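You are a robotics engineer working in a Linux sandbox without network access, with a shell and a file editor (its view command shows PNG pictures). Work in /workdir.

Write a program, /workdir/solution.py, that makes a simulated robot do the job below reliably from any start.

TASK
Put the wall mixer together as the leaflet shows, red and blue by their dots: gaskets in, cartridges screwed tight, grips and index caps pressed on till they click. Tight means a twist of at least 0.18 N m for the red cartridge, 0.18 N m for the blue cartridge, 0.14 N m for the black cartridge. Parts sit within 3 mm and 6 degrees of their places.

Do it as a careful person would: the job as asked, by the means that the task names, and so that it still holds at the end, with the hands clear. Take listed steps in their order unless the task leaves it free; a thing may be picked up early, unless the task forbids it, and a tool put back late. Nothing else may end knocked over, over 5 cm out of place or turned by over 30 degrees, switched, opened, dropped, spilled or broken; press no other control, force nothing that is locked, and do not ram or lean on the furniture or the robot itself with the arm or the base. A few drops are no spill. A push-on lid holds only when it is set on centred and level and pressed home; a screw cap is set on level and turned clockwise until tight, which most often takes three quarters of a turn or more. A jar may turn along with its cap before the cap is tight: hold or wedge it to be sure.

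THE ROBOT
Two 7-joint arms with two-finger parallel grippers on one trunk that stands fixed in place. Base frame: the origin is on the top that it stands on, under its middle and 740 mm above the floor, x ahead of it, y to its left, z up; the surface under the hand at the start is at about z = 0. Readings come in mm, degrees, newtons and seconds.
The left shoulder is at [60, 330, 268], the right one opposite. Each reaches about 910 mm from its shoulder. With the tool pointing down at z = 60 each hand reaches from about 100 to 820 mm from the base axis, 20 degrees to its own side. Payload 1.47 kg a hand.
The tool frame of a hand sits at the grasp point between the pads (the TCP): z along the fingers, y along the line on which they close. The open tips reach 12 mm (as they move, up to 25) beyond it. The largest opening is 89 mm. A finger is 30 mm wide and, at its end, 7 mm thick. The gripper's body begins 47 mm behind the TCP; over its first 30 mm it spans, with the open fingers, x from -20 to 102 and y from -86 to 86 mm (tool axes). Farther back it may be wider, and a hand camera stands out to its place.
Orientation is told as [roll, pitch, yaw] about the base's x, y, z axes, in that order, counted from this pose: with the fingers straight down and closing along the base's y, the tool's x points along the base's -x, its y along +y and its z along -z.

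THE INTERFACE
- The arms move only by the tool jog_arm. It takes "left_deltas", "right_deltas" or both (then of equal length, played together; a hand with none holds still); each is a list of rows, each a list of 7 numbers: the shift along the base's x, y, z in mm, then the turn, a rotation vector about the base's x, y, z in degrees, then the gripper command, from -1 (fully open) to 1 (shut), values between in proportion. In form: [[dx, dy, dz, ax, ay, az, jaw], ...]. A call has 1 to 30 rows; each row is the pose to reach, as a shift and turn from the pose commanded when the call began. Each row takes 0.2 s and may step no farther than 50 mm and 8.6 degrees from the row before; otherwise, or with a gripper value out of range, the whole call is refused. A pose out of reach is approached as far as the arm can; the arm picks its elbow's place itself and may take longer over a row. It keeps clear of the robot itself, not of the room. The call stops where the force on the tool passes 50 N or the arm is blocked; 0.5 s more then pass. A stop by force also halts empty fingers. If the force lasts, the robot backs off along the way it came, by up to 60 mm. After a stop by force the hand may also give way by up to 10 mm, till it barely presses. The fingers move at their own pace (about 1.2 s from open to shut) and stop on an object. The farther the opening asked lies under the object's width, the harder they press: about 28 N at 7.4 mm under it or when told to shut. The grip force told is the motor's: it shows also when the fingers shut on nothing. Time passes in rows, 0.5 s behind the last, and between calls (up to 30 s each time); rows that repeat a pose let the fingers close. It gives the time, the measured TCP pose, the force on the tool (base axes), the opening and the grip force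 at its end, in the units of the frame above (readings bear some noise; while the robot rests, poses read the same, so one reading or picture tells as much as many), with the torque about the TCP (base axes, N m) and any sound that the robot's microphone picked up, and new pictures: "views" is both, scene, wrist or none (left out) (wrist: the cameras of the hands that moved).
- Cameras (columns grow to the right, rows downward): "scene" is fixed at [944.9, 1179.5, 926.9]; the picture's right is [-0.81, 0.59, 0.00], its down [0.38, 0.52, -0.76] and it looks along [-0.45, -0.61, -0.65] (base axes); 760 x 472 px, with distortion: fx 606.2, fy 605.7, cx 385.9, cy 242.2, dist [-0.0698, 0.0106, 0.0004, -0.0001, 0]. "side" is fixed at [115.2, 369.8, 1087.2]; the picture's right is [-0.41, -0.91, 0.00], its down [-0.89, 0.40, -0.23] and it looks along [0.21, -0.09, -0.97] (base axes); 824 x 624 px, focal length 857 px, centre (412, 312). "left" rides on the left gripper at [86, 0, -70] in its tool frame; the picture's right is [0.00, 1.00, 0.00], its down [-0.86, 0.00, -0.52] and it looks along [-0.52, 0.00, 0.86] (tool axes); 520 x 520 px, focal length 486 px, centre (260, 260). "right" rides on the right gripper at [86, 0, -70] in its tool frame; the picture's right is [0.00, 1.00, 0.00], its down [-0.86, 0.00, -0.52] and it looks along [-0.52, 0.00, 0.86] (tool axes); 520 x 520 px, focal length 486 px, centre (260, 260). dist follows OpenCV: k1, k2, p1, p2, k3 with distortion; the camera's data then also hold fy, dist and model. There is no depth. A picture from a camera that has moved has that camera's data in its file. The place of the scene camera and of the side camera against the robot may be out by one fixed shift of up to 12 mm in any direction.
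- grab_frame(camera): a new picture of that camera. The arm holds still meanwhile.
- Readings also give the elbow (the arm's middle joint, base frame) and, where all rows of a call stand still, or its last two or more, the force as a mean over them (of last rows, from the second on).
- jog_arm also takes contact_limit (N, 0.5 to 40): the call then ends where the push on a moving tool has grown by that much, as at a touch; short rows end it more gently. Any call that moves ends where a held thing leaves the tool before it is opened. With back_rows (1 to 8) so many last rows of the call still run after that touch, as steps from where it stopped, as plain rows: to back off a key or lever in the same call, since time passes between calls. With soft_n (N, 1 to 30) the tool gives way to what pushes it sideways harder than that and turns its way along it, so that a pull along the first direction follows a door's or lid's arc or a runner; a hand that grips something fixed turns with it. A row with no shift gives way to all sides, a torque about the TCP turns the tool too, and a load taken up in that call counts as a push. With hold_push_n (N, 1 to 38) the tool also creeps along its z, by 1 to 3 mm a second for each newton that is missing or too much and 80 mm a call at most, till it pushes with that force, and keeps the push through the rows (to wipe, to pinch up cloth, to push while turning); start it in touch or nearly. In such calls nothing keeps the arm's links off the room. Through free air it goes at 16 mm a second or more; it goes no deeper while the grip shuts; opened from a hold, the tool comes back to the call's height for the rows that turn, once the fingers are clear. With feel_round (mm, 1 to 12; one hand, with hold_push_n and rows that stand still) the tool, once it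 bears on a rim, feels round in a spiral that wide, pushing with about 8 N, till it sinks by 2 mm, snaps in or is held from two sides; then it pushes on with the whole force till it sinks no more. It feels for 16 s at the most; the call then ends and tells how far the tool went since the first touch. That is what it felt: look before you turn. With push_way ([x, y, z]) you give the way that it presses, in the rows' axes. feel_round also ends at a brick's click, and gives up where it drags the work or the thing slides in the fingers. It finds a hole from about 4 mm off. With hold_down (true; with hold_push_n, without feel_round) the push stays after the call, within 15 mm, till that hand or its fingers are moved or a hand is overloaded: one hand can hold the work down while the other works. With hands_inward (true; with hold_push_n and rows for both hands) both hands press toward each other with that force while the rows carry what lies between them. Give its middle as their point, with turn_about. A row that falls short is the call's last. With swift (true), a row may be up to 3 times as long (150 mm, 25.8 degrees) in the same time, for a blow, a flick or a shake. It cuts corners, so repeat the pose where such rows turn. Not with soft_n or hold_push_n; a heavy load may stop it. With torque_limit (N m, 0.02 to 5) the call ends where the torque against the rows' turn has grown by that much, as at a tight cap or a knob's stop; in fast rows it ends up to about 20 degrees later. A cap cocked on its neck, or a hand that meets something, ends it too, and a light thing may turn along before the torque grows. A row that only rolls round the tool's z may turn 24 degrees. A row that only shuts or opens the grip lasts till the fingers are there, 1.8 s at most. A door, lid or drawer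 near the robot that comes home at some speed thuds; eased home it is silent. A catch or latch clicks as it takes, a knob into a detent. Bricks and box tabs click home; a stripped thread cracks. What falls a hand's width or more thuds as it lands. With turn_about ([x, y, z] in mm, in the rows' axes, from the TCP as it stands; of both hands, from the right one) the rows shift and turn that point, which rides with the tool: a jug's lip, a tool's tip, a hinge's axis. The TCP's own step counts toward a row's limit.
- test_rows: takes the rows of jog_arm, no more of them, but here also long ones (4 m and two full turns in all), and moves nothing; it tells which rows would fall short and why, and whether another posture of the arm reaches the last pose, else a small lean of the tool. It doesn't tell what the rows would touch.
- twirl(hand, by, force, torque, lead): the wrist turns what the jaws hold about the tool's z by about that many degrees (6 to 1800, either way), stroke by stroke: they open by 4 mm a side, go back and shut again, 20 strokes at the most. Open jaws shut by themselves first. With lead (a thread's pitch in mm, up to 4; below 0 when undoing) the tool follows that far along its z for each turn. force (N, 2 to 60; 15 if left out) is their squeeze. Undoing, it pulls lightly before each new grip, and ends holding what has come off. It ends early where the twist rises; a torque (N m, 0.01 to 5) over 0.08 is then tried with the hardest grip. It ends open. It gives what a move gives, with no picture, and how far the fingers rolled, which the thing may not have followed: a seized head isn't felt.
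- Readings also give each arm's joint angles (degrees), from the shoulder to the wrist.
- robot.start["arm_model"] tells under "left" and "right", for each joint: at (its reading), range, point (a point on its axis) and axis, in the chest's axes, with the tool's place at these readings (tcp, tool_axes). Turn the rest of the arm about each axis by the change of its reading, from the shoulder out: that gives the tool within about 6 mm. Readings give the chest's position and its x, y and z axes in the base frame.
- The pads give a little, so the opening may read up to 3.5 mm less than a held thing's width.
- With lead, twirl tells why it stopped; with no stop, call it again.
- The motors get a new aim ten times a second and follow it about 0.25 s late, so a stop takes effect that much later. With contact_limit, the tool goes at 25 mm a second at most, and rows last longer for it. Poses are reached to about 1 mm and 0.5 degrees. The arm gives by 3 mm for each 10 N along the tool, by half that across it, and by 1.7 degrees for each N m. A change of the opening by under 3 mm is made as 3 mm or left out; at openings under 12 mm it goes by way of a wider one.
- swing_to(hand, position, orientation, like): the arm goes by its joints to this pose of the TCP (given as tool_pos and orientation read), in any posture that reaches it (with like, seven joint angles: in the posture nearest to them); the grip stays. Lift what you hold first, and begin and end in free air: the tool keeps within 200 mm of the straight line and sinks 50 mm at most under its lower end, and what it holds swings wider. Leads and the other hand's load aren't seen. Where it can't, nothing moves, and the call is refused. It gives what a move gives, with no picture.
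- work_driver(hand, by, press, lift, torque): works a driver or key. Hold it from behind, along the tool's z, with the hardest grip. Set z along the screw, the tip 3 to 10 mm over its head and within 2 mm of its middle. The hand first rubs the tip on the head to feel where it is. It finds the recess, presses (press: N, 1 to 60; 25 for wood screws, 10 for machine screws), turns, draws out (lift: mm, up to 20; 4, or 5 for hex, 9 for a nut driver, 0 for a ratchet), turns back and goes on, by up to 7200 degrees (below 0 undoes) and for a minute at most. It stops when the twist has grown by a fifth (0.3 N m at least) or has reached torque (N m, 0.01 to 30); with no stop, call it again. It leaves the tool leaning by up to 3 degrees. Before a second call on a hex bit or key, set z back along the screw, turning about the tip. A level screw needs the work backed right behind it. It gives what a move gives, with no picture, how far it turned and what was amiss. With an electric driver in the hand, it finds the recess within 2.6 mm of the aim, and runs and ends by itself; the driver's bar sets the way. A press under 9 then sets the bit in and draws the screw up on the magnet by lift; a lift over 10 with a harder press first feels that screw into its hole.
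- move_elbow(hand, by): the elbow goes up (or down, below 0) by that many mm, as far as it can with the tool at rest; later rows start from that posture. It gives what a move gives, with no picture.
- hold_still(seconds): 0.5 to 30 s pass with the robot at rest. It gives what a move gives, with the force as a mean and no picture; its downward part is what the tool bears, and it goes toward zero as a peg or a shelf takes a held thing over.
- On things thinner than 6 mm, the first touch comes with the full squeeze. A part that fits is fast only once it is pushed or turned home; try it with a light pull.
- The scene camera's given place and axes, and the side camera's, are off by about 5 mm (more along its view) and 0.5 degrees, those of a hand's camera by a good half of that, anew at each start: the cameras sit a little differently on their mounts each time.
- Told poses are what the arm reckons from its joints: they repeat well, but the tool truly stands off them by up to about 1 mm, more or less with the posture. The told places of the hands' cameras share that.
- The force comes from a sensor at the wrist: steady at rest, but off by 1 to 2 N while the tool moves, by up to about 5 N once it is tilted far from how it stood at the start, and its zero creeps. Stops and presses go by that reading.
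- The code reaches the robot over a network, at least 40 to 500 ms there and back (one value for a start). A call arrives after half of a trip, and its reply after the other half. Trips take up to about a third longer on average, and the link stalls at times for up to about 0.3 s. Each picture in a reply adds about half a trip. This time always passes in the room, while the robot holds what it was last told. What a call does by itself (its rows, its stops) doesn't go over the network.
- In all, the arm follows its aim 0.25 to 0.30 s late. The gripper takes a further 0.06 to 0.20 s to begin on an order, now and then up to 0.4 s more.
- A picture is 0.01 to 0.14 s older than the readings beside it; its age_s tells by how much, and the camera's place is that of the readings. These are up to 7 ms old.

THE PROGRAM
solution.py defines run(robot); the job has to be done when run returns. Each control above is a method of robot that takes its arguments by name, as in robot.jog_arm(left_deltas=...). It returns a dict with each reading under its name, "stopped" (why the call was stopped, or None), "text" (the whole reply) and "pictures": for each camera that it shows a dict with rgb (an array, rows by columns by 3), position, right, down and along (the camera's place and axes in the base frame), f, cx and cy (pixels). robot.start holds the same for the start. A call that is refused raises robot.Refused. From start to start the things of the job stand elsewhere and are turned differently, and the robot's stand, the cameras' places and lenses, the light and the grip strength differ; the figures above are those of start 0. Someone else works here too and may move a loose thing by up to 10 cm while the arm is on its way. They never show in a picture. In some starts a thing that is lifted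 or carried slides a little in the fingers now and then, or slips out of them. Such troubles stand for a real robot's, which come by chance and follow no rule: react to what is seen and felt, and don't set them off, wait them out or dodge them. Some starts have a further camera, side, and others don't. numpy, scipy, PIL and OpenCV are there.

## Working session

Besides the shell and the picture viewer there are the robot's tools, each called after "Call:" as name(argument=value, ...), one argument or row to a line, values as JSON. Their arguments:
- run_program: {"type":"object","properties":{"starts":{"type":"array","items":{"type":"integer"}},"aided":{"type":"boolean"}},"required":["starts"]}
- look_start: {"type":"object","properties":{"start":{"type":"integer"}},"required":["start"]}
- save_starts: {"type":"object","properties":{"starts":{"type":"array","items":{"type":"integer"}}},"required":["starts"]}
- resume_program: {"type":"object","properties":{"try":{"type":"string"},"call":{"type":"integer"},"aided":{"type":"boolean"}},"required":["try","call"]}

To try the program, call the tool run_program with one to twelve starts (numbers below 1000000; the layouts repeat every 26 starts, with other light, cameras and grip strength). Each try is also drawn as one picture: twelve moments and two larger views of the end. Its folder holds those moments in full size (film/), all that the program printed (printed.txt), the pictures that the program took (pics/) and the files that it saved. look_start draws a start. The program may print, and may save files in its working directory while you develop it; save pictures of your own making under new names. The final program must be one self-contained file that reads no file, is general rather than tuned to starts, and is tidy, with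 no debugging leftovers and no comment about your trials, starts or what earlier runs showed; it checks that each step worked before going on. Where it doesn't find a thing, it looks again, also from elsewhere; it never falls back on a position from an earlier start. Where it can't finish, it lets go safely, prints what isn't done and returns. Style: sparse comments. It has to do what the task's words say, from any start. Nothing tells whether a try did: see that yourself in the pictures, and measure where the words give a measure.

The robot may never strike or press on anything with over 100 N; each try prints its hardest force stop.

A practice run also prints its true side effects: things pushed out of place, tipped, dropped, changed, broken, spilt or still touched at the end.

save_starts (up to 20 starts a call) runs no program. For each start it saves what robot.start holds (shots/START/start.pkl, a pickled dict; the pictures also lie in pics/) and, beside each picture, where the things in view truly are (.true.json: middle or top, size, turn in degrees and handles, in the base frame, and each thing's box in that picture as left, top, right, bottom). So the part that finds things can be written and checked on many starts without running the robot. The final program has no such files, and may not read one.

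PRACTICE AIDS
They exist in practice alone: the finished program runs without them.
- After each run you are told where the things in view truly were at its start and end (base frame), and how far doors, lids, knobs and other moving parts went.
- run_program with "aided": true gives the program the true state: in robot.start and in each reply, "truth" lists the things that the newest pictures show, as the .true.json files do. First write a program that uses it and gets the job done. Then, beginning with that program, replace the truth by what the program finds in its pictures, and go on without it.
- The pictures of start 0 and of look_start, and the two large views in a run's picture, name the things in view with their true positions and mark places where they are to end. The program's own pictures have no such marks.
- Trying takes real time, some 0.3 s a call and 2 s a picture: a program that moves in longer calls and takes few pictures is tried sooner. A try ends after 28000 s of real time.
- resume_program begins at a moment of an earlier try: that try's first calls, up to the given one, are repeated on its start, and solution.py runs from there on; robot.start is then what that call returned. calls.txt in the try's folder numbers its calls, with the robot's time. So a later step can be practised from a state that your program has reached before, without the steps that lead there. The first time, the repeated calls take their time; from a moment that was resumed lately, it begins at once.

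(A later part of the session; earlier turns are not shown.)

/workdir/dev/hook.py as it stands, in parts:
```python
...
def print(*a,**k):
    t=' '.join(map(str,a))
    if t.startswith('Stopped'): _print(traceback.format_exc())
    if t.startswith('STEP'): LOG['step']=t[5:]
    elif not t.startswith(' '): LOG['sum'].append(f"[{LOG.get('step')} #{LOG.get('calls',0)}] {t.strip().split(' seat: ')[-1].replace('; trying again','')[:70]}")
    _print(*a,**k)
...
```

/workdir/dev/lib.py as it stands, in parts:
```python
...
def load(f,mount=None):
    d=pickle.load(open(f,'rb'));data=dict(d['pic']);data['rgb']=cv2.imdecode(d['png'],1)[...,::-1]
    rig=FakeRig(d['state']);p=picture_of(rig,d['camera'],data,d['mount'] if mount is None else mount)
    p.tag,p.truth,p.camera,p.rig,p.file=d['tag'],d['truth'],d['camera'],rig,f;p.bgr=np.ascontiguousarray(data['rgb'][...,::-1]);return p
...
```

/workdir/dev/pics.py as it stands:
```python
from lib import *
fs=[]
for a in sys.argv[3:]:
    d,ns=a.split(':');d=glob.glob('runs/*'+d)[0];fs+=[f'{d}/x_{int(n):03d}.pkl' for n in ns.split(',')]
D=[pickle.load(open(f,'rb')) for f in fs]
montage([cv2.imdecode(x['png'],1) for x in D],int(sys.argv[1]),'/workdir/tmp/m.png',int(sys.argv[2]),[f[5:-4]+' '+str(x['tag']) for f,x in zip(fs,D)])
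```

Call:
run_program(
  starts=[2678,2679,2681,2683,2684,2685,2686,2687],
  aided=true,
)

```text
start 2678: the program ran to its end; ended at 987 s after 433 calls; force stops 0; side effects: none; picture: runs/059_start2678/film.png
truly, at the start (base frame, mm): fibre gasket middle [406.0, 497.0, 20.0], turned -139.0 degrees; chrome sleeve middle [260.0, 297.0, 16.0], turned -178.0 degrees; fibre gasket middle [353.0, 452.0, 20.0], turned -139.0 degrees; chrome sleeve middle [233.0, -25.0, 16.0], turned -16.0 degrees; chrome sleeve middle [109.0, 13.0, 16.0], turned 147.0 degrees; red cartridge middle [511.0, 384.0, 13.0], turned -83.0 degrees; red banded grip middle [54.0, 178.0, 15.0], turned -73.0 degrees; red index cap middle [598.0, 659.0, 5.0], turned -50.0 degrees; blue cartridge middle [711.0, 387.0, 13.0], turned 91.0 degrees; blue banded grip middle [272.0, 60.0, 15.0], turned -170.0 degrees; blue index cap middle [664.0, 550.0, 5.0], turned -54.0 degrees; black cartridge middle [415.0, 433.0, 32.0], turned -105.0 degrees; black diverter grip middle [204.0, 100.0, 14.0], turned 55.0 degrees; wall mixer leaflet middle [520.0, 14.0, 133.0], turned -129.0 degrees; cartridge block middle [397.0, 455.0, 11.0], turned -139.0 degrees
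truly, at the end (base frame, mm): fibre gasket middle [410.0, 496.0, 20.0], turned -139.0 degrees; chrome sleeve middle [260.0, 297.0, 16.0], turned -178.0 degrees; fibre gasket middle [377.0, 389.0, 22.0], turned -149.0 degrees; chrome sleeve middle [233.0, -25.0, 16.0], turned -16.0 degrees; chrome sleeve middle [109.0, 13.0, 16.0], turned 147.0 degrees; red cartridge middle [511.0, 384.0, 13.0], turned -83.0 degrees; red banded grip middle [54.0, 178.0, 15.0], turned -73.0 degrees; red index cap middle [598.0, 659.0, 5.0], turned -50.0 degrees; blue cartridge middle [711.0, 387.0, 13.0], turned 91.0 degrees; blue banded grip middle [272.0, 60.0, 15.0], turned -170.0 degrees; blue index cap middle [664.0, 550.0, 5.0], turned -54.0 degrees; black cartridge middle [420.0, 431.0, 32.0], turned -105.0 degrees; black diverter grip middle [204.0, 100.0, 14.0], turned 55.0 degrees
                                                                                                                                                                                                                                                                                                                                                                                                                                                                                                                                                                                                                                                                                                                                                                                                                                                                                                                                                                                                                                                                                                                                                                                                                                                                                                                                                                                                                                
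SUMMARY t=987 cpu=222 [gasket red 0 #111] unconfirmed gasket | [gasket red 1 #122] the fingers did not get down to the gasket | [gasket red 3 #135] the fingers did not get down to the gasket | [gasket red 5 #147] the fingers did not get down to the gasket | [gasket red 7 #160] the fingers did not get down to the gasket | [gasket red 10 #190] the fingers did not get down to the gasket | [gasket red 12 #202] the fingers did not get down to the gasket | [gasket red 14 #214] the fingers did not get down to the gasket | [gasket red 17 #265] the gasket does not lie on its seat | [gasket red 19 #287] the fingers did not get down to the gasket | [gasket red 21 #299] the fingers did not get down to the gasket | [gasket red 23 #311] the fingers did not get down to the gasket | [gasket red 25 #323] the fingers did not get down to the gasket | [gasket red 28 #353] the fingers did not get down to the gasket | [gasket red 30 #365] the fingers did not get down to the gasket | [gasket red 32 #377] the fingers did not get down to the gasket | [gasket red 34 #389] the fingers did not get down to the gasket | [gasket red 37

start 2679: the program ran to its end; ended at 1280 s after 492 calls; force stops 0; side effects: none; picture: runs/059_start2679/film.png
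truly, at the start (base frame, mm): fibre gasket middle [212.0, -53.0, 20.0], turned -90.0 degrees; chrome sleeve middle [156.0, -327.0, 16.0], turned 150.0 degrees; fibre gasket middle [212.0, -123.0, 20.0], turned -90.0 degrees; chrome sleeve middle [68.0, -541.0, 16.0], turned 136.0 degrees; chrome sleeve middle [157.0, -530.0, 16.0], turned -60.0 degrees; red cartridge middle [287.0, -194.0, 15.0], turned 93.0 degrees; red banded grip middle [368.0, -763.0, 15.0], turned 140.0 degrees; red index cap middle [131.0, -5.0, 5.0], turned -22.0 degrees; blue cartridge middle [447.0, -158.0, 13.0], turned 11.0 degrees; blue banded grip middle [370.0, -511.0, 15.0], turned 31.0 degrees; blue index cap middle [374.0, -20.0, 5.0], turned -100.0 degrees; black cartridge middle [353.0, -94.0, 13.0], turned -37.0 degrees; black diverter grip middle [249.0, -609.0, 14.0], turned 8.0 degrees; cartridge block middle [238.0, -88.0, 11.0], turned -90.0 degrees
truly, at the end (base frame, mm): fibre gasket middle [300.0, -428.0, 98.0], turned 166.0 degrees; chrome sleeve middle [300.0, -272.0, 104.0], turned 159.0 degrees; fibre gasket middle [300.0, -272.0, 98.0], turned -102.0 degrees; chrome sleeve middle [300.0, -428.0, 104.0], turned 76.0 degrees; chrome sleeve middle [300.0, -350.0, 104.0], turned -47.0 degrees; red banded grip middle [300.0, -272.0, 142.0], turned 154.0 degrees; red index cap middle [300.0, -272.0, 156.0], turned -53.0 degrees; blue cartridge middle [300.0, -428.0, 112.0], turned -18.0 degrees; blue banded grip middle [300.0, -428.0, 142.0], turned 15.0 degrees; blue index cap middle [300.0, -428.0, 156.0], turned 156.0 degrees; black cartridge middle [300.0, -350.0, 111.0], turned 135.0 degrees; black diverter grip middle [300.0, -350.0, 140.0], turned 67.0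 degrees
                                                                                                                                                                                                                                                                                                                                                                                                                                                                                                                                                                                                                                                                                                                                                                                                                                                                                                                                                                                                                                                                                                                                                                                                                                                                                                                                                                                                                                                                                                                                                                                                                                                                                                                                                                                                                                                                                                                                                                                                                                                                                                                                                                                                                                                                                                                                                                                                                                      
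SUMMARY t=1280 cpu=115 [sleeve red 0 #259] unconfirmed sleeve | [sleeve red 1 #275] unconfirmed sleeve | [sleeve black 0 #323] the fingers missed the sleeve

start 2681: the program ran to its end; ended at 1013 s after 387 calls; force stops 0; side effects: none; picture: runs/059_start2681/film.png
truly, at the start (base frame, mm): fibre gasket middle [161.0, -99.0, 20.0], turned -122.0 degrees; chrome sleeve middle [111.0, -449.0, 16.0], turned 90.0 degrees; fibre gasket middle [123.0, -158.0, 20.0], turned -122.0 degrees; chrome sleeve middle [82.0, -520.0, 16.0], turned -151.0 degrees; chrome sleeve middle [186.0, -437.0, 16.0], turned -68.0 degrees; red cartridge middle [338.0, -187.0, 13.0], turned -129.0 degrees; red banded grip middle [268.0, -743.0, 15.0], turned 104.0 degrees; red index cap middle [314.0, 30.0, 5.0], turned -88.0 degrees; blue cartridge middle [353.0, -78.0, 13.0], turned 54.0 degrees; blue banded grip middle [339.0, -555.0, 15.0], turned -45.0 degrees; blue index cap middle [352.0, -20.0, 5.0], turned 123.0 degrees; black cartridge middle [188.0, -158.0, 32.0], turned -88.0 degrees; black diverter grip middle [193.0, -636.0, 14.0], turned 94.0 degrees; pipe elbow middle [640.0, 210.0, 24.0], turned 120.0 degrees; wall mixer leaflet middle [517.0, -392.0, 133.0], turned -92.0 degrees; cartridge block middle [164.0, -143.0, 11.0], turned -122.0 degrees
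truly, at the end (base frame, mm): fibre gasket middle [300.0, -428.0, 98.0], turned -134.0 degrees; chrome sleeve middle [300.0, -350.0, 104.0], turned 90.0 degrees; fibre gasket middle [300.0, -272.0, 98.0], turned -135.0 degrees; chrome sleeve middle [300.0, -429.0, 104.0], turned -151.0 degrees; chrome sleeve middle [300.0, -272.0, 104.0], turned -38.0 degrees; red cartridge middle [300.0, -272.0, 112.0], turned -108.0 degrees; red banded grip middle [300.0, -272.0, 142.0], turned -136.0 degrees; red index cap middle [300.0, -272.0, 156.0], turned -89.0 degrees; blue cartridge middle [300.0, -428.0, 112.0], turned 72.0 degrees; blue banded grip middle [300.0, -428.0, 142.0], turned 0.0 degrees; blue index cap middle [300.0, -428.0, 156.0], turned 63.0 degrees; black cartridge middle [300.0, -350.0, 111.0], turned -150.0 degrees; black diverter grip middle [300.0, -350.0, 140.0], turned 124.0 degrees
                                                                                                                                                                                                                                                                                                                                                                                                                                                                                                                                                                                                                                                                                                                                                                                                                                                                                                                                                                                                                                                                                                                                                                                                                                                                                                                                                                                                                                                                                                                                          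                                                                                                                                                                                                                                                                                                                                                                                                                                                                                                                                                                                                                                                                                                                                                                                                                                                                                                                                                                                                                                  
SUMMARY t=1013 cpu=58

start 2683: the program ran to its end; ended at 1156 s after 431 calls; force stops 0; side effects: none; picture: runs/059_start2683/film.png
truly, at the start (base frame, mm): fibre gasket middle [501.0, 575.0, 20.0], turned -126.0 degrees; chrome sleeve middle [268.0, 286.0, 16.0], turned -141.0 degrees; fibre gasket middle [461.0, 518.0, 20.0], turned -126.0 degrees; chrome sleeve middle [205.0, 20.0, 16.0], turned -132.0 degrees; chrome sleeve middle [204.0, 319.0, 16.0], turned 29.0 degrees; red cartridge middle [458.0, 399.0, 13.0], turned -66.0 degrees; red banded grip middle [200.0, -86.0, 15.0], turned -84.0 degrees; red index cap middle [638.0, 461.0, 5.0], turned 37.0 degrees; blue cartridge middle [600.0, 534.0, 14.0], turned 37.0 degrees; blue banded grip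 middle [307.0, 86.0, 15.0], turned -178.0 degrees; blue index cap middle [766.0, 457.0, 5.0], turned 157.0 degrees; black cartridge middle [598.0, 358.0, 13.0], turned -170.0 degrees; black diverter grip middle [109.0, 45.0, 14.0], turned 150.0 degrees; wall mixer leaflet middle [570.0, 30.0, 133.0], turned -126.0 degrees; cartridge block middle [502.0, 532.0, 11.0], turned -126.0 degrees
truly, at the end (base frame, mm): fibre gasket middle [333.0, 192.0, 98.0], turned 127.0 degrees; chrome sleeve middle [334.0, 193.0, 104.0], turned -156.0 degrees; fibre gasket middle [444.0, 303.0, 98.0], turned -155.0 degrees; chrome sleeve middle [389.0, 247.0, 104.0], turned -87.0 degrees; chrome sleeve middle [445.0, 302.0, 104.0], turned 14.0 degrees; red cartridge middle [444.0, 303.0, 112.0], turned 58.0 degrees; red banded grip middle [444.0, 303.0, 142.0], turned -54.0 degrees; red index cap middle [444.0, 303.0, 156.0], turned 66.0 degrees; blue cartridge middle [334.0, 192.0, 112.0], turned -62.0 degrees; blue banded grip middle [334.0, 192.0, 142.0], turned -162.0 degrees; blue index cap middle [334.0, 192.0, 156.0], turned -129.0 degrees; black cartridge middle [389.0, 247.0, 111.0], turned -149.0 degrees; black diverter grip middle [389.0, 247.0, 140.0], turned -165.0 degrees
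                                                                                                                                                                                                                                                                                                                                                                                                                                                                                                                                                                                                                                                                                                                                                                                                                                                                                                                                                                                                                                                                                                                                                                                                                                                                                                                                                                                                                                                                                                                                                                                                                                                                                                                                                                                                                                                                                                                                                                                                                                                                                                                                                                                                                                                                                                                                                                                                                                                                                                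                                                                            
SUMMARY t=1156 cpu=66

start 2684: the program ran to its end; ended at 1165 s after 433 calls; force stops 0; side effects: none; picture: runs/059_start2684/film.png
truly, at the start (base frame, mm): fibre gasket middle [173.0, -103.0, 20.0], turned -123.0 degrees; chrome sleeve middle [111.0, -462.0, 16.0], turned 18.0 degrees; fibre gasket middle [135.0, -162.0, 20.0], turned -123.0 degrees; chrome sleeve middle [389.0, -689.0, 16.0], turned 138.0 degrees; chrome sleeve middle [160.0, -601.0, 16.0], turned 71.0 degrees; red cartridge middle [378.0, -203.0, 13.0], turned -104.0 degrees; red banded grip middle [250.0, -747.0, 15.0], turned -145.0 degrees; red index cap middle [311.0, 2.0, 5.0], turned -146.0 degrees; blue cartridge middle [441.0, 0.0, 13.0], turned 149.0 degrees; blue banded grip middle [318.0, -573.0, 15.0], turned -16.0 degrees; blue index cap middle [181.0, 46.0, 5.0], turned -117.0 degrees; black cartridge middle [334.0, -98.0, 13.0], turned -72.0 degrees; black diverter grip middle [197.0, -497.0, 14.0], turned -19.0 degrees; cartridge block middle [176.0, -147.0, 11.0], turned -123.0 degrees
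truly, at the end (base frame, mm): fibre gasket middle [300.0, -272.0, 98.0], turned -138.0 degrees; chrome sleeve middle [300.0, -349.0, 104.0], turned 78.0 degrees; fibre gasket middle [300.0, -427.0, 98.0], turned -142.0 degrees; chrome sleeve middle [300.0, -271.0, 104.0], turned -103.0 degrees; chrome sleeve middle [300.0, -427.0, 104.0], turned 116.0 degrees; red cartridge middle [300.0, -272.0, 112.0], turned 129.0 degrees; red banded grip middle [300.0, -272.0, 142.0], turned -73.0 degrees; red index cap middle [300.0, -272.0, 156.0], turned 166.0 degrees; blue cartridge middle [300.0, -428.0, 112.0], turned 177.0 degrees; blue banded grip middle [300.0, -428.0, 142.0], turned -16.0 degrees; blue index cap middle [300.0, -428.0, 156.0], turned 168.0 degrees; black cartridge middle [300.0, -350.0, 111.0], turned 77.0 degrees; black diverter grip middle [300.0, -350.0, 140.0], turned 11.0 degrees
                                                                                                                                                                                                                                                                                                                                                                                                                                                                                                                                                                                                                                                                                                                                                                                                                                                                                                                                                                                                                                                                                                                                                                                                                                                                                                                                                                                                                                                                                                                                           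                                                                                                                                                                                                                                                                                                                                                                                                                                                                                                                                                                                                                                                                                                                                                                                                                                                                                                                                                                                                                                 
SUMMARY t=1165 cpu=67

start 2685: the program ran to its end; ended at 1046 s after 393 calls; force stops 0; side effects: none; picture: runs/059_start2685/film.png
truly, at the start (base frame, mm): fibre gasket middle [487.0, 670.0, 20.0], turned -122.0 degrees; chrome sleeve middle [116.0, 476.0, 16.0], turned 130.0 degrees; fibre gasket middle [450.0, 611.0, 20.0], turned -122.0 degrees; chrome sleeve middle [189.0, 200.0, 16.0], turned -80.0 degrees; chrome sleeve middle [325.0, 448.0, 16.0], turned 43.0 degrees; red cartridge middle [484.0, 561.0, 32.0], turned -122.0 degrees; red banded grip middle [156.0, 123.0, 15.0], turned -153.0 degrees; red index cap middle [632.0, 737.0, 5.0], turned 153.0 degrees; blue cartridge middle [635.0, 549.0, 13.0], turned 136.0 degrees; blue banded grip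 middle [329.0, 155.0, 15.0], turned 11.0 degrees; blue index cap middle [673.0, 624.0, 5.0], turned 150.0 degrees; black cartridge middle [495.0, 433.0, 16.0], turned 8.0 degrees; black diverter grip middle [237.0, 89.0, 14.0], turned 71.0 degrees; wall mixer leaflet middle [621.0, 183.0, 133.0], turned -146.0 degrees; cartridge block middle [491.0, 627.0, 11.0], turned -122.0 degrees
truly, at the end (base frame, mm): fibre gasket middle [334.0, 263.0, 98.0], turned 147.0 degrees; chrome sleeve middle [334.0, 263.0, 104.0], turned 52.0 degrees; fibre gasket middle [444.0, 374.0, 98.0], turned -137.0 degrees; chrome sleeve middle [443.0, 373.0, 104.0], turned -95.0 degrees; chrome sleeve middle [389.0, 318.0, 104.0], turned 13.0 degrees; red cartridge middle [444.0, 373.0, 112.0], turned -138.0 degrees; red banded grip middle [444.0, 373.0, 142.0], turned -48.0 degrees; red index cap middle [444.0, 373.0, 156.0], turned 137.0 degrees; blue cartridge middle [334.0, 263.0, 112.0], turned -50.0 degrees; blue banded grip middle [334.0, 263.0, 142.0], turned 41.0 degrees; blue index cap middle [334.0, 263.0, 156.0], turned -166.0 degrees; black cartridge middle [389.0, 318.0, 111.0], turned -58.0 degrees; black diverter grip middle [389.0, 318.0, 140.0], turned 116.0 degrees
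                                                                                                                                                                                                                                                                                                                                                                                                                                                                                                                                                                                                                                                                                                                                                                                                                                                                                                                                                                                                                                                                                                                                                                                                                                                                                                                                                                                                                                                                                                                                                                                                                                                                                                                                                                                                                                                                                                                                                                                                                                                                                                                                                                                                                                                                                                                                                                                                                                                                                                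                          
SUMMARY t=1046 cpu=60 [sleeve blue 0 #250] the fingers missed the sleeve

start 2686: the program ran to its end; ended at 1184 s after 452 calls; force stops 0; side effects: none; picture: runs/059_start2686/film.png
truly, at the start (base frame, mm): fibre gasket middle [555.0, 586.0, 20.0], turned -118.0 degrees; chrome sleeve middle [326.0, -8.0, 16.0], turned 84.0 degrees; fibre gasket middle [522.0, 524.0, 20.0], turned -118.0 degrees; chrome sleeve middle [489.0, 194.0, 16.0], turned 5.0 degrees; chrome sleeve middle [155.0, 100.0, 16.0], turned 129.0 degrees; red cartridge middle [588.0, 299.0, 13.0], turned 84.0 degrees; red banded grip middle [158.0, 274.0, 15.0], turned -123.0 degrees; red index cap middle [512.0, 725.0, 5.0], turned -102.0 degrees; blue cartridge middle [629.0, 372.0, 13.0], turned 173.0 degrees; blue banded grip middle [303.0, 108.0, 15.0], turned 47.0 degrees; blue index cap middle [710.0, 606.0, 5.0], turned -1.0 degrees; black cartridge middle [678.0, 479.0, 13.0], turned 179.0 degrees; black diverter grip middle [230.0, 179.0, 14.0], turned -42.0 degrees; cartridge block middle [561.0, 543.0, 11.0], turned -118.0 degrees
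truly, at the end (base frame, mm): fibre gasket middle [479.0, 338.0, 98.0], turned -163.0 degrees; chrome sleeve middle [424.0, 283.0, 104.0], turned 129.0 degrees; fibre gasket middle [369.0, 228.0, 98.0], turned -178.0 degrees; chrome sleeve middle [479.0, 338.0, 104.0], turned 35.0 degrees; chrome sleeve middle [369.0, 227.0, 104.0], turned 144.0 degrees; red cartridge middle [479.0, 338.0, 112.0], turned -95.0 degrees; red banded grip middle [479.0, 338.0, 142.0], turned 20.0 degrees; red index cap middle [479.0, 338.0, 156.0], turned -103.0 degrees; blue cartridge middle [369.0, 228.0, 112.0], turned -62.0 degrees; blue banded grip middle [369.0, 228.0, 142.0], turned 60.0 degrees; blue index cap middle [369.0, 228.0, 156.0], turned 30.0 degrees; black cartridge middle [424.0, 283.0, 111.0], turned -75.0 degrees; black diverter grip middle [424.0, 283.0, 140.0], turned 33.0 degrees
                                                                                                                                                                                                                                                                                                                                                                                                                                                                                                                                                                                                                                                                                                                                                                                                                                                                                                                                                                                                                                                                                                                                                                                                                                                                                                                                                                                                                                                                                                                                                          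                                                                                                                                                                                                                                                                                                                                                                                                                                                                                                                                                                                                                                                                                                                                                                                                                                                                                                                                                             
SUMMARY t=1184 cpu=79 [grip red 1 #319] the part slipped out of the fingers

start 2687: the program ran to its end; ended at 1449 s after 552 calls; force stops 0; side effects: none; picture: runs/059_start2687/film.png
truly, at the start (base frame, mm): fibre gasket middle [120.0, -135.0, 20.0], turned -100.0 degrees; chrome sleeve middle [81.0, -465.0, 16.0], turned 65.0 degrees; fibre gasket middle [107.0, -203.0, 20.0], turned -100.0 degrees; chrome sleeve middle [202.0, -481.0, 16.0], turned -33.0 degrees; chrome sleeve middle [351.0, -575.0, 16.0], turned 22.0 degrees; red cartridge middle [378.0, -261.0, 16.0], turned 21.0 degrees; red banded grip middle [401.0, -718.0, 15.0], turned 137.0 degrees; red index cap middle [24.0, -82.0, 5.0], turned 47.0 degrees; blue cartridge middle [295.0, -157.0, 13.0], turned -126.0 degrees; blue banded grip middle [238.0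, -557.0, 15.0], turned -140.0 degrees; blue index cap middle [238.0, -1.0, 5.0], turned 65.0 degrees; black cartridge middle [360.0, -154.0, 13.0], turned 98.0 degrees; black diverter grip middle [216.0, -635.0, 14.0], turned -121.0 degrees; cartridge block middle [139.0, -174.0, 11.0], turned -100.0 degrees
truly, at the end (base frame, mm): fibre gasket middle [300.0, -428.0, 98.0], turned 156.0 degrees; chrome sleeve middle [300.0, -428.0, 104.0], turned 139.0 degrees; fibre gasket middle [299.0, -272.0, 98.0], turned -100.0 degrees; chrome sleeve middle [300.0, -350.0, 104.0], turned 42.0 degrees; chrome sleeve middle [300.0, -272.0, 104.0], turned 101.0 degrees; red cartridge middle [300.0, -272.0, 112.0], turned -36.0 degrees; red banded grip middle [300.0, -272.0, 142.0], turned -103.0 degrees; red index cap middle [300.0, -272.0, 156.0], turned 31.0 degrees; blue cartridge middle [300.0, -428.0, 112.0], turned 91.0 degrees; blue banded grip middle [300.0, -428.0, 142.0], turned -95.0 degrees; blue index cap middle [300.0, -428.0, 156.0], turned 40.0 degrees; black cartridge middle [300.0, -350.0, 111.0], turned -90.0 degrees; black diverter grip middle [300.0, -350.0, 140.0], turned -61.0 degrees
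                                                                                                                                                                                                                                                                                                                                                                                                                                                                                                                                                                                                                                                                                                                                                                                                                                                                                                                                                                                                                                                                                                                                                                                                                                                                                                                                                                                                                                                                                                                                                                                                                                                                                                                                                                                                                                                                                                                                                                                                                                                                                                                                                                                                                                                                                                                                                                                                                                                         
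SUMMARY t=1448 cpu=115 [cartridge red 0 #118] the part slipped out of the fingers | [cap blue 0 #460] the part slipped out of the fingers
```

```bash
cd /workdir && grep -c "leant\|blocked" runs/059*/printed.txt | tr '\n' ' '; grep -v "put nudge" runs/059_start2678/printed.txt | sed 's/, /,/g; s/^ *//' | cut -c1-170 | grep -v "swing" | head -n 110
```

```text
runs/059_start2678/printed.txt:0 runs/059_start2679/printed.txt:0 runs/059_start2681/printed.txt:0 runs/059_start2683/printed.txt:0 runs/059_start2684/printed.txt:0 runs/059_start2685/printed.txt:0 runs/059_start2686/printed.txt:0 runs/059_start2687/printed.txt:0 pic 0 explore 
#1 1 jog_a l [361.2,545.1,419.8] [0,0,0] F [-0.3,-0.3,0.3] w 88.8 0.1  
#2 2 jog_a r [385.3,68.5,419.4] [0,0,0] F [0.0,-0.1,-0.3] w 88.8 0.1  
pic 1 explore 
pic 2 sweep 
pic 3 sweep 
pic 4 sweep 
pic 5 sweep 
pic 6 sweep 
pic 7 sweep 
pic 8 sweep 
pic 9 sweep 
pic 10 calibrate 
pic 11 calibrate 
pic 12 calibrate 
pic 13 calibrate 
pic 14 calibrate 
pic 15 calibrate 
put take_stock sleeve [237.9 -30.5  15.5] [0. 0. 1.] new 
put take_stock red cap [601.9 669.3   5.2] [0. 0. 1.] new 
put take_stock blue cap [668.6 559.3   5.2] [0. 0. 1.] new 
put take_stock black diverter grip [209.2  95.1  14. ] [0. 0. 1.] new 
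put take_stock sleeve [106.6   4.9  15.5] [0. 0. 1.] new 
put take_stock grip [ 56.4 170.5  15. ] [0. 0. 1.] new 
put take_stock gasket [362.7 454.5   2. ] [0. 0. 1.] new 
put take_stock grip [278.5  54.4  15. ] [0. 0. 1.] new 
pic 16 seek 
pic 17 views 
pic 18 views 
pic 19 views 
EXAMINE gasket [406. 505.   8.] 0.45 [408.2 496.8   5.1] [ 0.13 -0.05 -0.99]
put examine gasket [408.3 497.    4.7] [-0.16  0.07  0.98] new true fibre gasket off [-2.3 -0.  15.3] tilt 0
pic 20 seek 
pic 21 views 
pic 22 views 
pic 23 views 
EXAMINE red cartridge [415. 438.  21.] 0.18 [416.9 431.8   3.3] [-0.01  0.02 -1.  ]
pic 24 views 
pic 25 views 
pic 26 views 
EXAMINE red cartridge [500. 398.  21.] 0.13 [506.2 394.    4.4] [ 0.14 -0.22 -0.97]
pic 27 seek 
pic 28 views 
pic 29 views 
pic 30 views 
EXAMINE red cartridge [426. 423.  25.] 0.16 [415.6 434.3   2.2] [-0.1   0.04 -0.99]
pic 31 views 
pic 32 views 
pic 33 views 
EXAMINE red cartridge [519. 379.  15.] 0.30 [510.7 384.5  -0.9] [ 0.15 -0.98 -0.09]
put examine red cartridge [510.7 384.5  -0.9] [ 0.15 -0.98 -0.09] new true red cartridge off [ 0.3 -0.5 13.9] tilt 100
pic 34 seek 
pic 35 views 
pic 36 views 
pic 37 views 
EXAMINE black cartridge [415. 438.  21.] 0.27 [416.1 432.4  19.6] [0.01 0.02 1.  ]
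put examine black cartridge [416. 431.  26.] [0. 0. 1.] new true black cartridge off [-1.  2.  6.] tilt 0
pic 38 seek 
pic 39 views 
pic 40 views 
pic 41 views 
pic 42 seek 
pic 43 seek 
pic 44 seek 
pic 45 seek 
pic 46 views 
pic 47 views 
pic 48 views 
EXAMINE blue cartridge [706. 394.  15.] 0.26 [712.6 388.2  -0.9] [-0.06  0.99 -0.15]
put examine blue cartridge [712.6 388.2  -0.9] [-0.06  0.99 -0.15] new true blue cartridge off [-1.6 -1.2 13.9] tilt 100
pic 49 seek 
pic 50 views 
pic 51 views 
pic 52 views 
EXAMINE sleeve [258. 310.  23.] 0.27 [261.7 296.1   1.8] [-0.17  0.07  0.98]
put examine sleeve [261.7 296.1   1.8] [ 0.17 -0.07 -0.98] new true chrome sleeve off [-1.7  0.9 14.2] tilt 0
STEP gasket red 0
#110 274 jog_a l [362.9,454.5,94.8] [0,0,165] F [-0.3,0.1,-0.3] w 46.1 0.0  
pic 53 approach 
put confirm gasket [352.2 454.7   2. ] [0. 0. 1.] moved 10.6 true fibre gasket off [ 0.8 -2.7 18. ] tilt 0
unconfirmed gasket
STEP gasket red 1
pic 54 views 
pic 55 views 
pic 56 views 
EXAMINE gasket [352. 455.   2.] 0.45 [352.9 451.    6.1] [-0.14 -0.03 -0.99]
put examine gasket [352.9 450.8   4.9] [0.1  0.15 0.98] moved 4.9 true fibre gasket off [ 0.1  1.2 15.1] tilt 0
#119 293 jog_a l [362.8,464.8,95.9] [0,-11,-124] F [0.6,0.3,-0.2] w 46.1 0.0  
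pic 57 approach 
put confirm gasket [351.9 449.6   4.1] [0.12 0.05 0.99] moved 1.8 true fibre gasket off [ 1.1  2.4 15.9] tilt 0
PLAN left stand pitch,bank [-6. -4.] tilt 0.0 held [-0.  -0.  23.1] spare 14 cost 137 red 0 cpu 0.8
#121 295 jog_a l [360.3,452.8,71.5] [-4,-6,-124] F [0.5,0.2,-0.1] w 46.1 0.1 {'contact_limit': 6} 
#122 298 jog_a l [357.0,451.9,44.8] [-4,-6,-124] F [0.3,0.6,0.5] w 46.1 0.1 {'contact_limit': 5} ['stopped in row 9 (left hand): the force on the tool changed by as much 
gasket,red seat: the fingers did not get down to the gasket; trying again
STEP gasket red 2
#123 300 jog_a l [361.5,453.8,84.4] [-4,-6,-124] F [0.1,0.3,-0.1] w 46.1 0.1 {'contact_limit': 15} 
STEP gasket red 3
pic 58 views 
pic 59 views 
pic 60 views 
EXAMINE gasket [352. 450.   4.] 0.47 [353.4 451.5   6.5] [-0.05 -0.05 -1.  ]
put examine gasket [353.4 451.5   6.5] [0.05 0.05 1.  ] moved 3.3 true fibre gasket off [-0.4  0.5 13.5] tilt 0
#131 318 jog_a l [357.5,455.9,96.3] [4,0,134] F [0.0,0.1,-0.3] w 46.1 0.0  
pic 61 approach 
put confirm gasket [354.9 452.5   6.8] [ 0.03 -0.08  1.  ] moved 1.9 true fibre gasket off [-1.9 -0.5 13.2] tilt 0
PLAN left fit pitch,bank [-5. -2.] tilt 0.0 held [ 0.   0.  20.5] spare 14 cost -3 red 0 cpu 0.6
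#133 320 jog_a l [356.3,446.6,72.0] [-2,-5,134] F [-0.6,-0.2,-0.1] w 46.1 0.1 {'contact_limit': 6} 
#134 323 jog_a l [355.3,450.9,30.8] [-2,-5,134] F [-0.5,0.1,0.2] w 46.1 0.1 {'contact_limit': 5} 
#135 325 jog_a l [355.6,450.9,29.8] [-2,-5,134] F [-0.7,-0.4,1.0] w 46.1 0.6 {'contact_limit': 3} ['stopped in row 6 (left hand): the force on the tool changed by as much
gasket,red seat: the fingers did not get down to the gasket; trying again
```

View /workdir/runs/059_start2678/film.png

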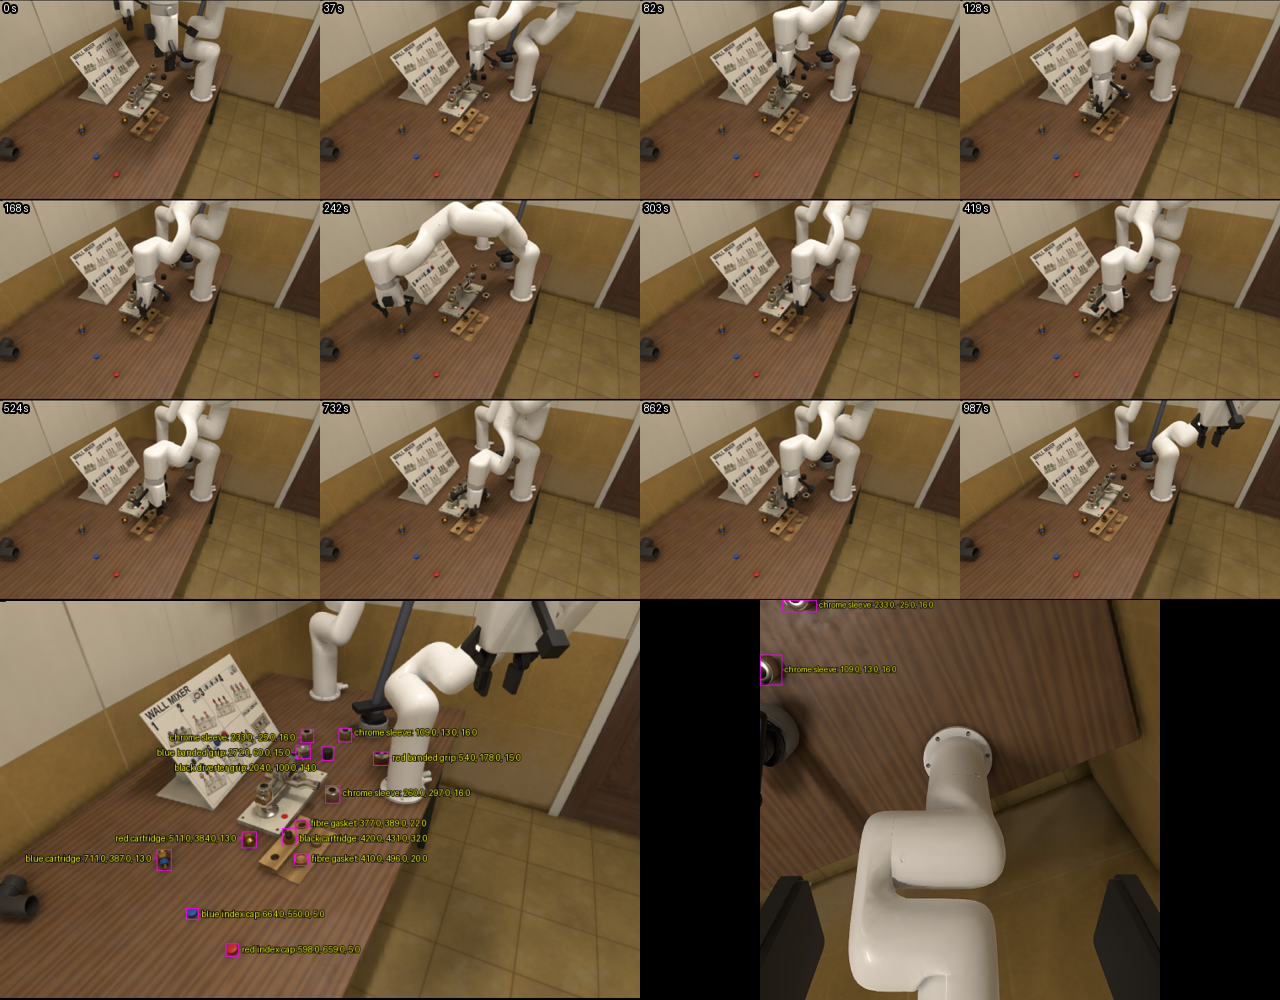

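```bash
cd /workdir && sed -n 43,100p src/f_mixer.py; cat src/e_picture.py; ./py dev/pics.py 6 330 059_start2678:10,11,12,13,14,15; ./py - <<'E'
import pickle
for r in ('059_start2678','057_start2652'):
  for k in (10,16):
    d=pickle.load(open(f'/workdir/runs/{r}/x_0{k}.pkl','rb'));print(d['mount'],d['mixer'])
E
```

```text
def find_mixer(picture):
    """The plate by its red and blue dot, or None."""
    dots = [picture.spots(paint, 16, PLATE_TOP) for paint in (RED, BLUE)]
    white = picture.classes[..., BRIGHT]
    front = grid([-115, -100, -56, -40, 40, 56, 100, 115], [-56, -45, -34], [PLATE_TOP])
    beyond = grid([-110, -80, -50, 50, 80, 110], [-85], [PLATE_TOP])
    best, found = 0.45, None
    for red, blue, sense in itertools.product(*dots, (1, -1)):
        if abs(norm(blue - red) - 156) < 9:
            yaw = heading(sense * (blue - red))
            mixer = Mixer(*((red + blue) / 2 - turn(Z, yaw) @ DOTS.mean(0))[:2], yaw, sense)
            score = picture.read(white, mixer.at(front), 0.5).mean() - picture.read(white, mixer.at(beyond), 0.3).mean()
            if score > best:
                best, found = score, mixer
    return found


def find_mark(picture, guess, radius, reach):
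    """The pixel of a dot or screw on the plate near the guessed place, or None."""
    spokes, light = ring(24), picture.tone[..., 2]
    places = guess + grid(*[np.arange(-reach, reach + 0.1, 0.7)] * 2, [0])
    step = (picture.read(light, places[:, None] + (radius + 1.6) * spokes, -9)
            - picture.read(light, places[:, None] + (radius - 1.2) * spokes, 9))
    score = np.percentile(step, 15, axis=1) + 0.2 * step.mean(1)
    if score.max() < 0.15:
        return None
    place = places[np.argmax(score)]
    for _ in range(3):
        pixels, _, strength = picture.edges(place + radius * spokes, np.cross(Z, spokes), 2.5)
        off = ((picture.on_level(pixels, guess[2]) - place) * spokes).sum(1) - radius
        terms = np.c_[spokes[:, :2], np.ones(len(spokes))]
        fit = least_squares(lambda x: (terms @ x - off) * (strength > 0), np.zeros(3), loss="cauchy", f_scale=0.15)
        place = place + at_height(fit.x, 0)
    good = np.mean((np.abs(fit.fun) < 0.35) & (strength > 0)) > 0.8 and abs(fit.x[2]) < 0.6
    return picture.project(place) if good else None


def calibrate(pictures, mixer, doubt):
    """Refines the hand camera's mount, and the mixer's place within about doubt mm, on the dots and screws."""
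    def moved(x):
        return Mixer(*(mixer.p[:2] + x[6:8]), mixer.yaw + x[8], mixer.sense)

    def misses(x):
        errors = [picture.remount(x[:6]).project(moved(x).at(point)) - pixel for picture, point, pixel in seen]
        return np.r_[np.ravel(errors) / 0.4, x / [3, 3, 4, 0.5, 0.5, 0.5, doubt, doubt, doubt / 4]]

    marks, x = [(point, 8.9) for point in DOTS] + [(point, 3.9) for point in SCREWS], np.zeros(9)
    for reach in (8, 2.1):
        seen = [(picture, point, find_mark(picture, moved(x).at(point), radius, reach))
                for picture in [p.remount(x[:6]).without() for p in pictures] for point, radius in marks]
        seen = [s for s in seen if s[2] is not None]
        x = least_squares(misses, x, loss="soft_l1").x
    return x[:6], moved(x), len(seen)


# Pictures

PLAIN, RED, BLUE, BRASS, FIBRE, BRIGHT, BLACK, DARK, HOLLOW, WOOD, TINT = range(11)


def ramp(values, low, high):
    return np.clip((values - low) / (high - low), 0, 1)


def table_colour(tones):
    """The commonest brown, leaving out the yellower ones of the floor and the block."""
    brown = np.float32([0.28, 0.34, 4.3])
    for span in (0.15, 0.1, 0.08, 0.06, 0.06):
        near = tones[(np.abs(tones - brown) < [span, 1.3 * span, 0.6]).all(1)]
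        if len(near) > 200:
            yellow = near[:, 1] - near[:, 0]
            brown = np.median(near[yellow < np.percentile(yellow, 15) + 0.11], 0)
    return brown


def classify(tone):
    """How well each pixel fits each kind of surface."""
    u, v, light = tone.transpose(2, 0, 1)
    red = ramp(u - 0.3 * v, 0.36, 0.56)
    blue = ramp(v, -0.34, -0.52)
    brass = ramp(v - 0.8 * u, 0.22, 0.4)
    fibre = ramp(u - 0.5 * v, 0.13, 0.22) * ramp(u, 0.7, 0.5)
    grey = ramp(u, -0.07, -0.14) * (1 - blue)
    plain = 1 - np.max([red, blue, brass, fibre, grey], 0)
    wood = ramp(v - 1.3 * u, 0.03, 0.1) * ramp(light, -0.1, 0.15) * plain
    tint = np.maximum(ramp(u - 0.3 * v, 0.12, 0.3), ramp(v, -0.26, -0.42))
    dark = ramp(light, -0.1, -0.5)
    return np.dstack([plain, red, blue, brass, fibre, grey * ramp(light, -0.3, 0.1), grey * ramp(light, 0.4, 0),
                      dark, np.maximum(grey, dark), wood, tint])


def edge_field(image, faint):
    """The direction of the edges as doubled angles; faint edges count less."""
    dx, dy = [cv2.Sobel(np.float32(image), -1, *order, scale=1 / 8) for order in ((1, 0), (0, 1))]
    field = np.dstack([(dx * dx - dy * dy).sum(2), (2 * dx * dy).sum(2)])
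    return field / (norm(field)[..., None] + faint ** 2)


class Picture:
    """A picture with its camera's geometry; colours are told as log ratios to the table's colour."""

    def __init__(self, data, mount=np.zeros(6)):
        self.told = (np.array(data["position"], float),
                     Rotation.from_matrix(np.array([data["right"], data["down"], data["along"]]).T).as_matrix())
        self.focal = np.array([data["f"], data.get("fy", data["f"])])
        self.middle = np.array([data["cx"], data["cy"]]) - 0.5
        self.k1, self.k2 = data.get("dist", (0, 0))[:2]
        self.remount(mount)
        self.rgb = cv2.GaussianBlur(np.asarray(data["rgb"], np.float32), (0, 0), 0.8)
        self.shown, self.robot, self.cluttered = np.ones(self.rgb.shape[:2], np.uint8), [], False
        r, g, b = np.log(self.rgb + 4).transpose(2, 0, 1)
        tone = np.dstack([r - g, g - b, (r + g + b) / 3])
        self.tone = tone - table_colour(tone[::4, ::4].reshape(-1, 3))
        self.classes = classify(self.tone)

    def remount(self, mount):
        p, R = self.told
        self.p, self.R = p + R @ mount[:3], R @ Rotation.from_rotvec(mount[3:], degrees=True).as_matrix()
        return self

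    def stretch(self, n):
        r2 = np.minimum((n * n).sum(-1, keepdims=True), 2)
        return 1 + self.k1 * r2 + self.k2 * r2 * r2

    def project(self, points):
        q = (points - self.p) @ self.R
        n = q[..., :2] / np.maximum(q[..., 2:], 1)
        return n * self.stretch(n) * self.focal + self.middle

    def rays(self, pixels):
        n = bent = (pixels - self.middle) / self.focal
        for _ in range(4):
            n = bent / self.stretch(n)
        return unit(np.concatenate([n, np.ones(n.shape[:-1] + (1,))], -1) @ self.R.T)

    def on_level(self, pixels, z):
        rays = self.rays(pixels)
        return self.p + rays * (z - self.p[2]) / np.minimum(rays[..., 2:], -1e-3)

    def scale(self, point):
        """Pixels to the millimetre at this point."""
        return self.focal[0] / np.maximum((point - self.p) @ self.R[:, 2], 1)

    def read(self, image, points, outside=0.0):
        """The image's values where these points show."""
        u, v = np.moveaxis(np.rint(self.project(points)).astype(int), -1, 0)
        rows, columns = self.shown.shape
        i, j = np.clip(v, 0, rows - 1), np.clip(u, 0, columns - 1)
        shows = (i == v) & (j == u) & (self.shown[i, j] > 0)
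        return np.where(shows[..., None] if image.ndim == 3 else shows, image[i, j], outside)

    def edges(self, points, tangents, reach, sides=None):
        """Seeks edges across an outline, between the surfaces at its two sides; gives pixels, normals and merits."""
        pixels = self.project(points)
        normals = unit(self.project(points + 0.2 * tangents) - pixels) @ [[0, 1], [-1, 0]]
        steps, each = np.arange(-int(2 * reach) - 4, int(2 * reach) + 5) / 2, np.arange(len(points))
        line = np.float32(pixels[:, None] + steps[:, None] * normals[:, None])
        rgb = cv2.remap(self.rgb, line, None, cv2.INTER_LINEAR, borderMode=cv2.BORDER_REPLICATE)
        slope = norm(rgb[:, 5:-1] - rgb[:, 1:-5])
        before, here, after = slope[:, :-2], slope[:, 1:-1], slope[:, 2:]
        merit = np.sqrt(here / (norm(rgb[:, 4:-4]) + 25)) * (here >= before) * (here >= after)
        shown = cv2.remap(self.shown, line, None, cv2.INTER_NEAREST)
        merit *= shown[:, 8:] * shown[:, :-8] * self.read(self.shown, points)[:, None]
        if sides is not None:
            u, v = np.clip(np.rint(line).astype(int), 0, np.array(self.shown.shape[::-1]) - 1).transpose(2, 0, 1)
            leaning = self.classes[v, u, sides[1][:, None]] - self.classes[v, u, sides[0][:, None]]
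            merit *= np.clip(leaning[:, 8:] - leaning[:, :-8], 0.05, 1)
        best = each, np.argmax(merit * (1 - 0.4 * (steps[4:-4] / reach) ** 2), 1)
        shifts = steps[4:-4] + 0.25 * np.clip((before - after) / np.minimum(before - 2 * here + after, -1e-6), -1, 1)
        return pixels + shifts[best][:, None] * normals, normals, merit[best]

    def without(self, solids=(), cluttered=False):
        """This picture with the robot and the solids blanked out; cluttered if not just table lies behind the parts."""
        picture = copy.copy(self)
        picture.shown, picture.cluttered = np.ones_like(self.shown), cluttered
        hulls = [(grid(*np.outer(half + 1, [-1, 1]))[:, None] + radius * ring(12)).reshape(-1, 3) @ R.T + centre
                 for centre, R, half, radius, _ in solids]
        for corners in self.robot + hulls:
            cloud = np.linspace(corners[:, None], corners[::len(corners) // 9 + 1], 12).reshape(-1, 3)
            cloud = cloud[(cloud - self.p) @ self.R[:, 2] > 10]
            if len(cloud):
                cv2.fillConvexPoly(picture.shown, cv2.convexHull(np.int32(self.project(cloud))), 0)
        return picture

    def table(self):
        u, v, light = cv2.GaussianBlur(self.tone, (0, 0), 1.2).transpose(2, 0, 1)
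        return (np.abs(u) < 0.09) & (np.abs(v - 1.3 * u) < 0.09) & (np.abs(light + 0.15) < 0.6) & (self.shown > 0)

    def table_points(self):
        """Points on the rim of the table's surface as far as it shows."""
        mask = np.uint8(cv2.blur(np.float32(self.table()), (7, 7)) > 0.7)
        mask = cv2.morphologyEx(mask, cv2.MORPH_OPEN, np.ones((9, 9)))
        rims = [c[:, 0] for c in cv2.findContours(mask, cv2.RETR_EXTERNAL, cv2.CHAIN_APPROX_SIMPLE)[0]
                if cv2.contourArea(c) > 1500]
        patches = [self.on_level(rim, 0) for rim in rims]
        return np.vstack([np.zeros((0, 3))] + [p for p in patches if norm(p - [400, 0, 0]).min() < 600])

    def spots(self, surface, diameter, z, least=0.15):
        """Places at height z where a patch of this surface, or else of anything but table, stands out."""
        size = max(3, int(diameter * self.scale(self.on_level(self.middle, z)))) // 2 * 2 + 1
        share = np.float32(self.classes[..., surface] if surface else ~self.table()) * self.shown
        contrast = cv2.blur(share, (size, size)) - cv2.blur(share, (2 * size + 1, 2 * size + 1))
        contrast = cv2.GaussianBlur(contrast, (0, 0), size / 6)
        rows, columns = np.nonzero((contrast == maximum_filter(contrast, size)) & (contrast > least))
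        return self.on_level(np.c_[columns, rows][np.argsort(-contrast[rows, columns])[:10]], z)


def picture_of(rig, camera, data, mount=np.zeros(6)):
    """Makes a Picture that knows where the robot stood."""
    picture = Picture(data, mount)
    sphere = unit(grid([-1, 0, 1], [-1, 0, 1], [-1, 0, 1]))
    for hand in HANDS:
        width, (p, R) = rig.width(hand), rig.pose(hand)
        (centres,), radii, link = rig.arms[hand].balls(rig.joints(hand)[None], hand_balls(width))
        apart = (link < 6) | (hand != camera)
        picture.robot += [centre + (radius + 9) * sphere for centre, radius in zip(centres[apart], radii[apart])]
        for side in (-1, 1) if hand == camera else ():
            for finger in (grid([-16, 16], [-0.7, 8], [-50, 1]), grid([-10, 10], [0, 16], [-50, -9])):
                picture.robot.append((finger + [0, width / 2, tip(width)]) * [1, side, 1] @ R.T + p)
    return picture
[0. 0. 0. 0. 0. 0.] (np.float64(377.1451331938981), np.float64(260.1415537408033), np.float64(-134.7457930240211))
[ 0.03310727 -0.43249898  1.36974002 -0.23541954  0.29818382 -0.00447994] (np.float64(377.33127828558094), np.float64(258.53165508076154), np.float64(-134.99692152270416))
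[0. 0. 0. 0. 0. 0.] (np.float64(374.702499682062), np.float64(256.29954097894387), np.float64(-135.15384232106857))
[-0.25270637  5.35223036 -5.6725476  -0.23994296  0.31977484  0.05041948] (np.float64(382.32611558762795), np.float64(253.24525823854316), np.float64(-135.15608440079296))
```

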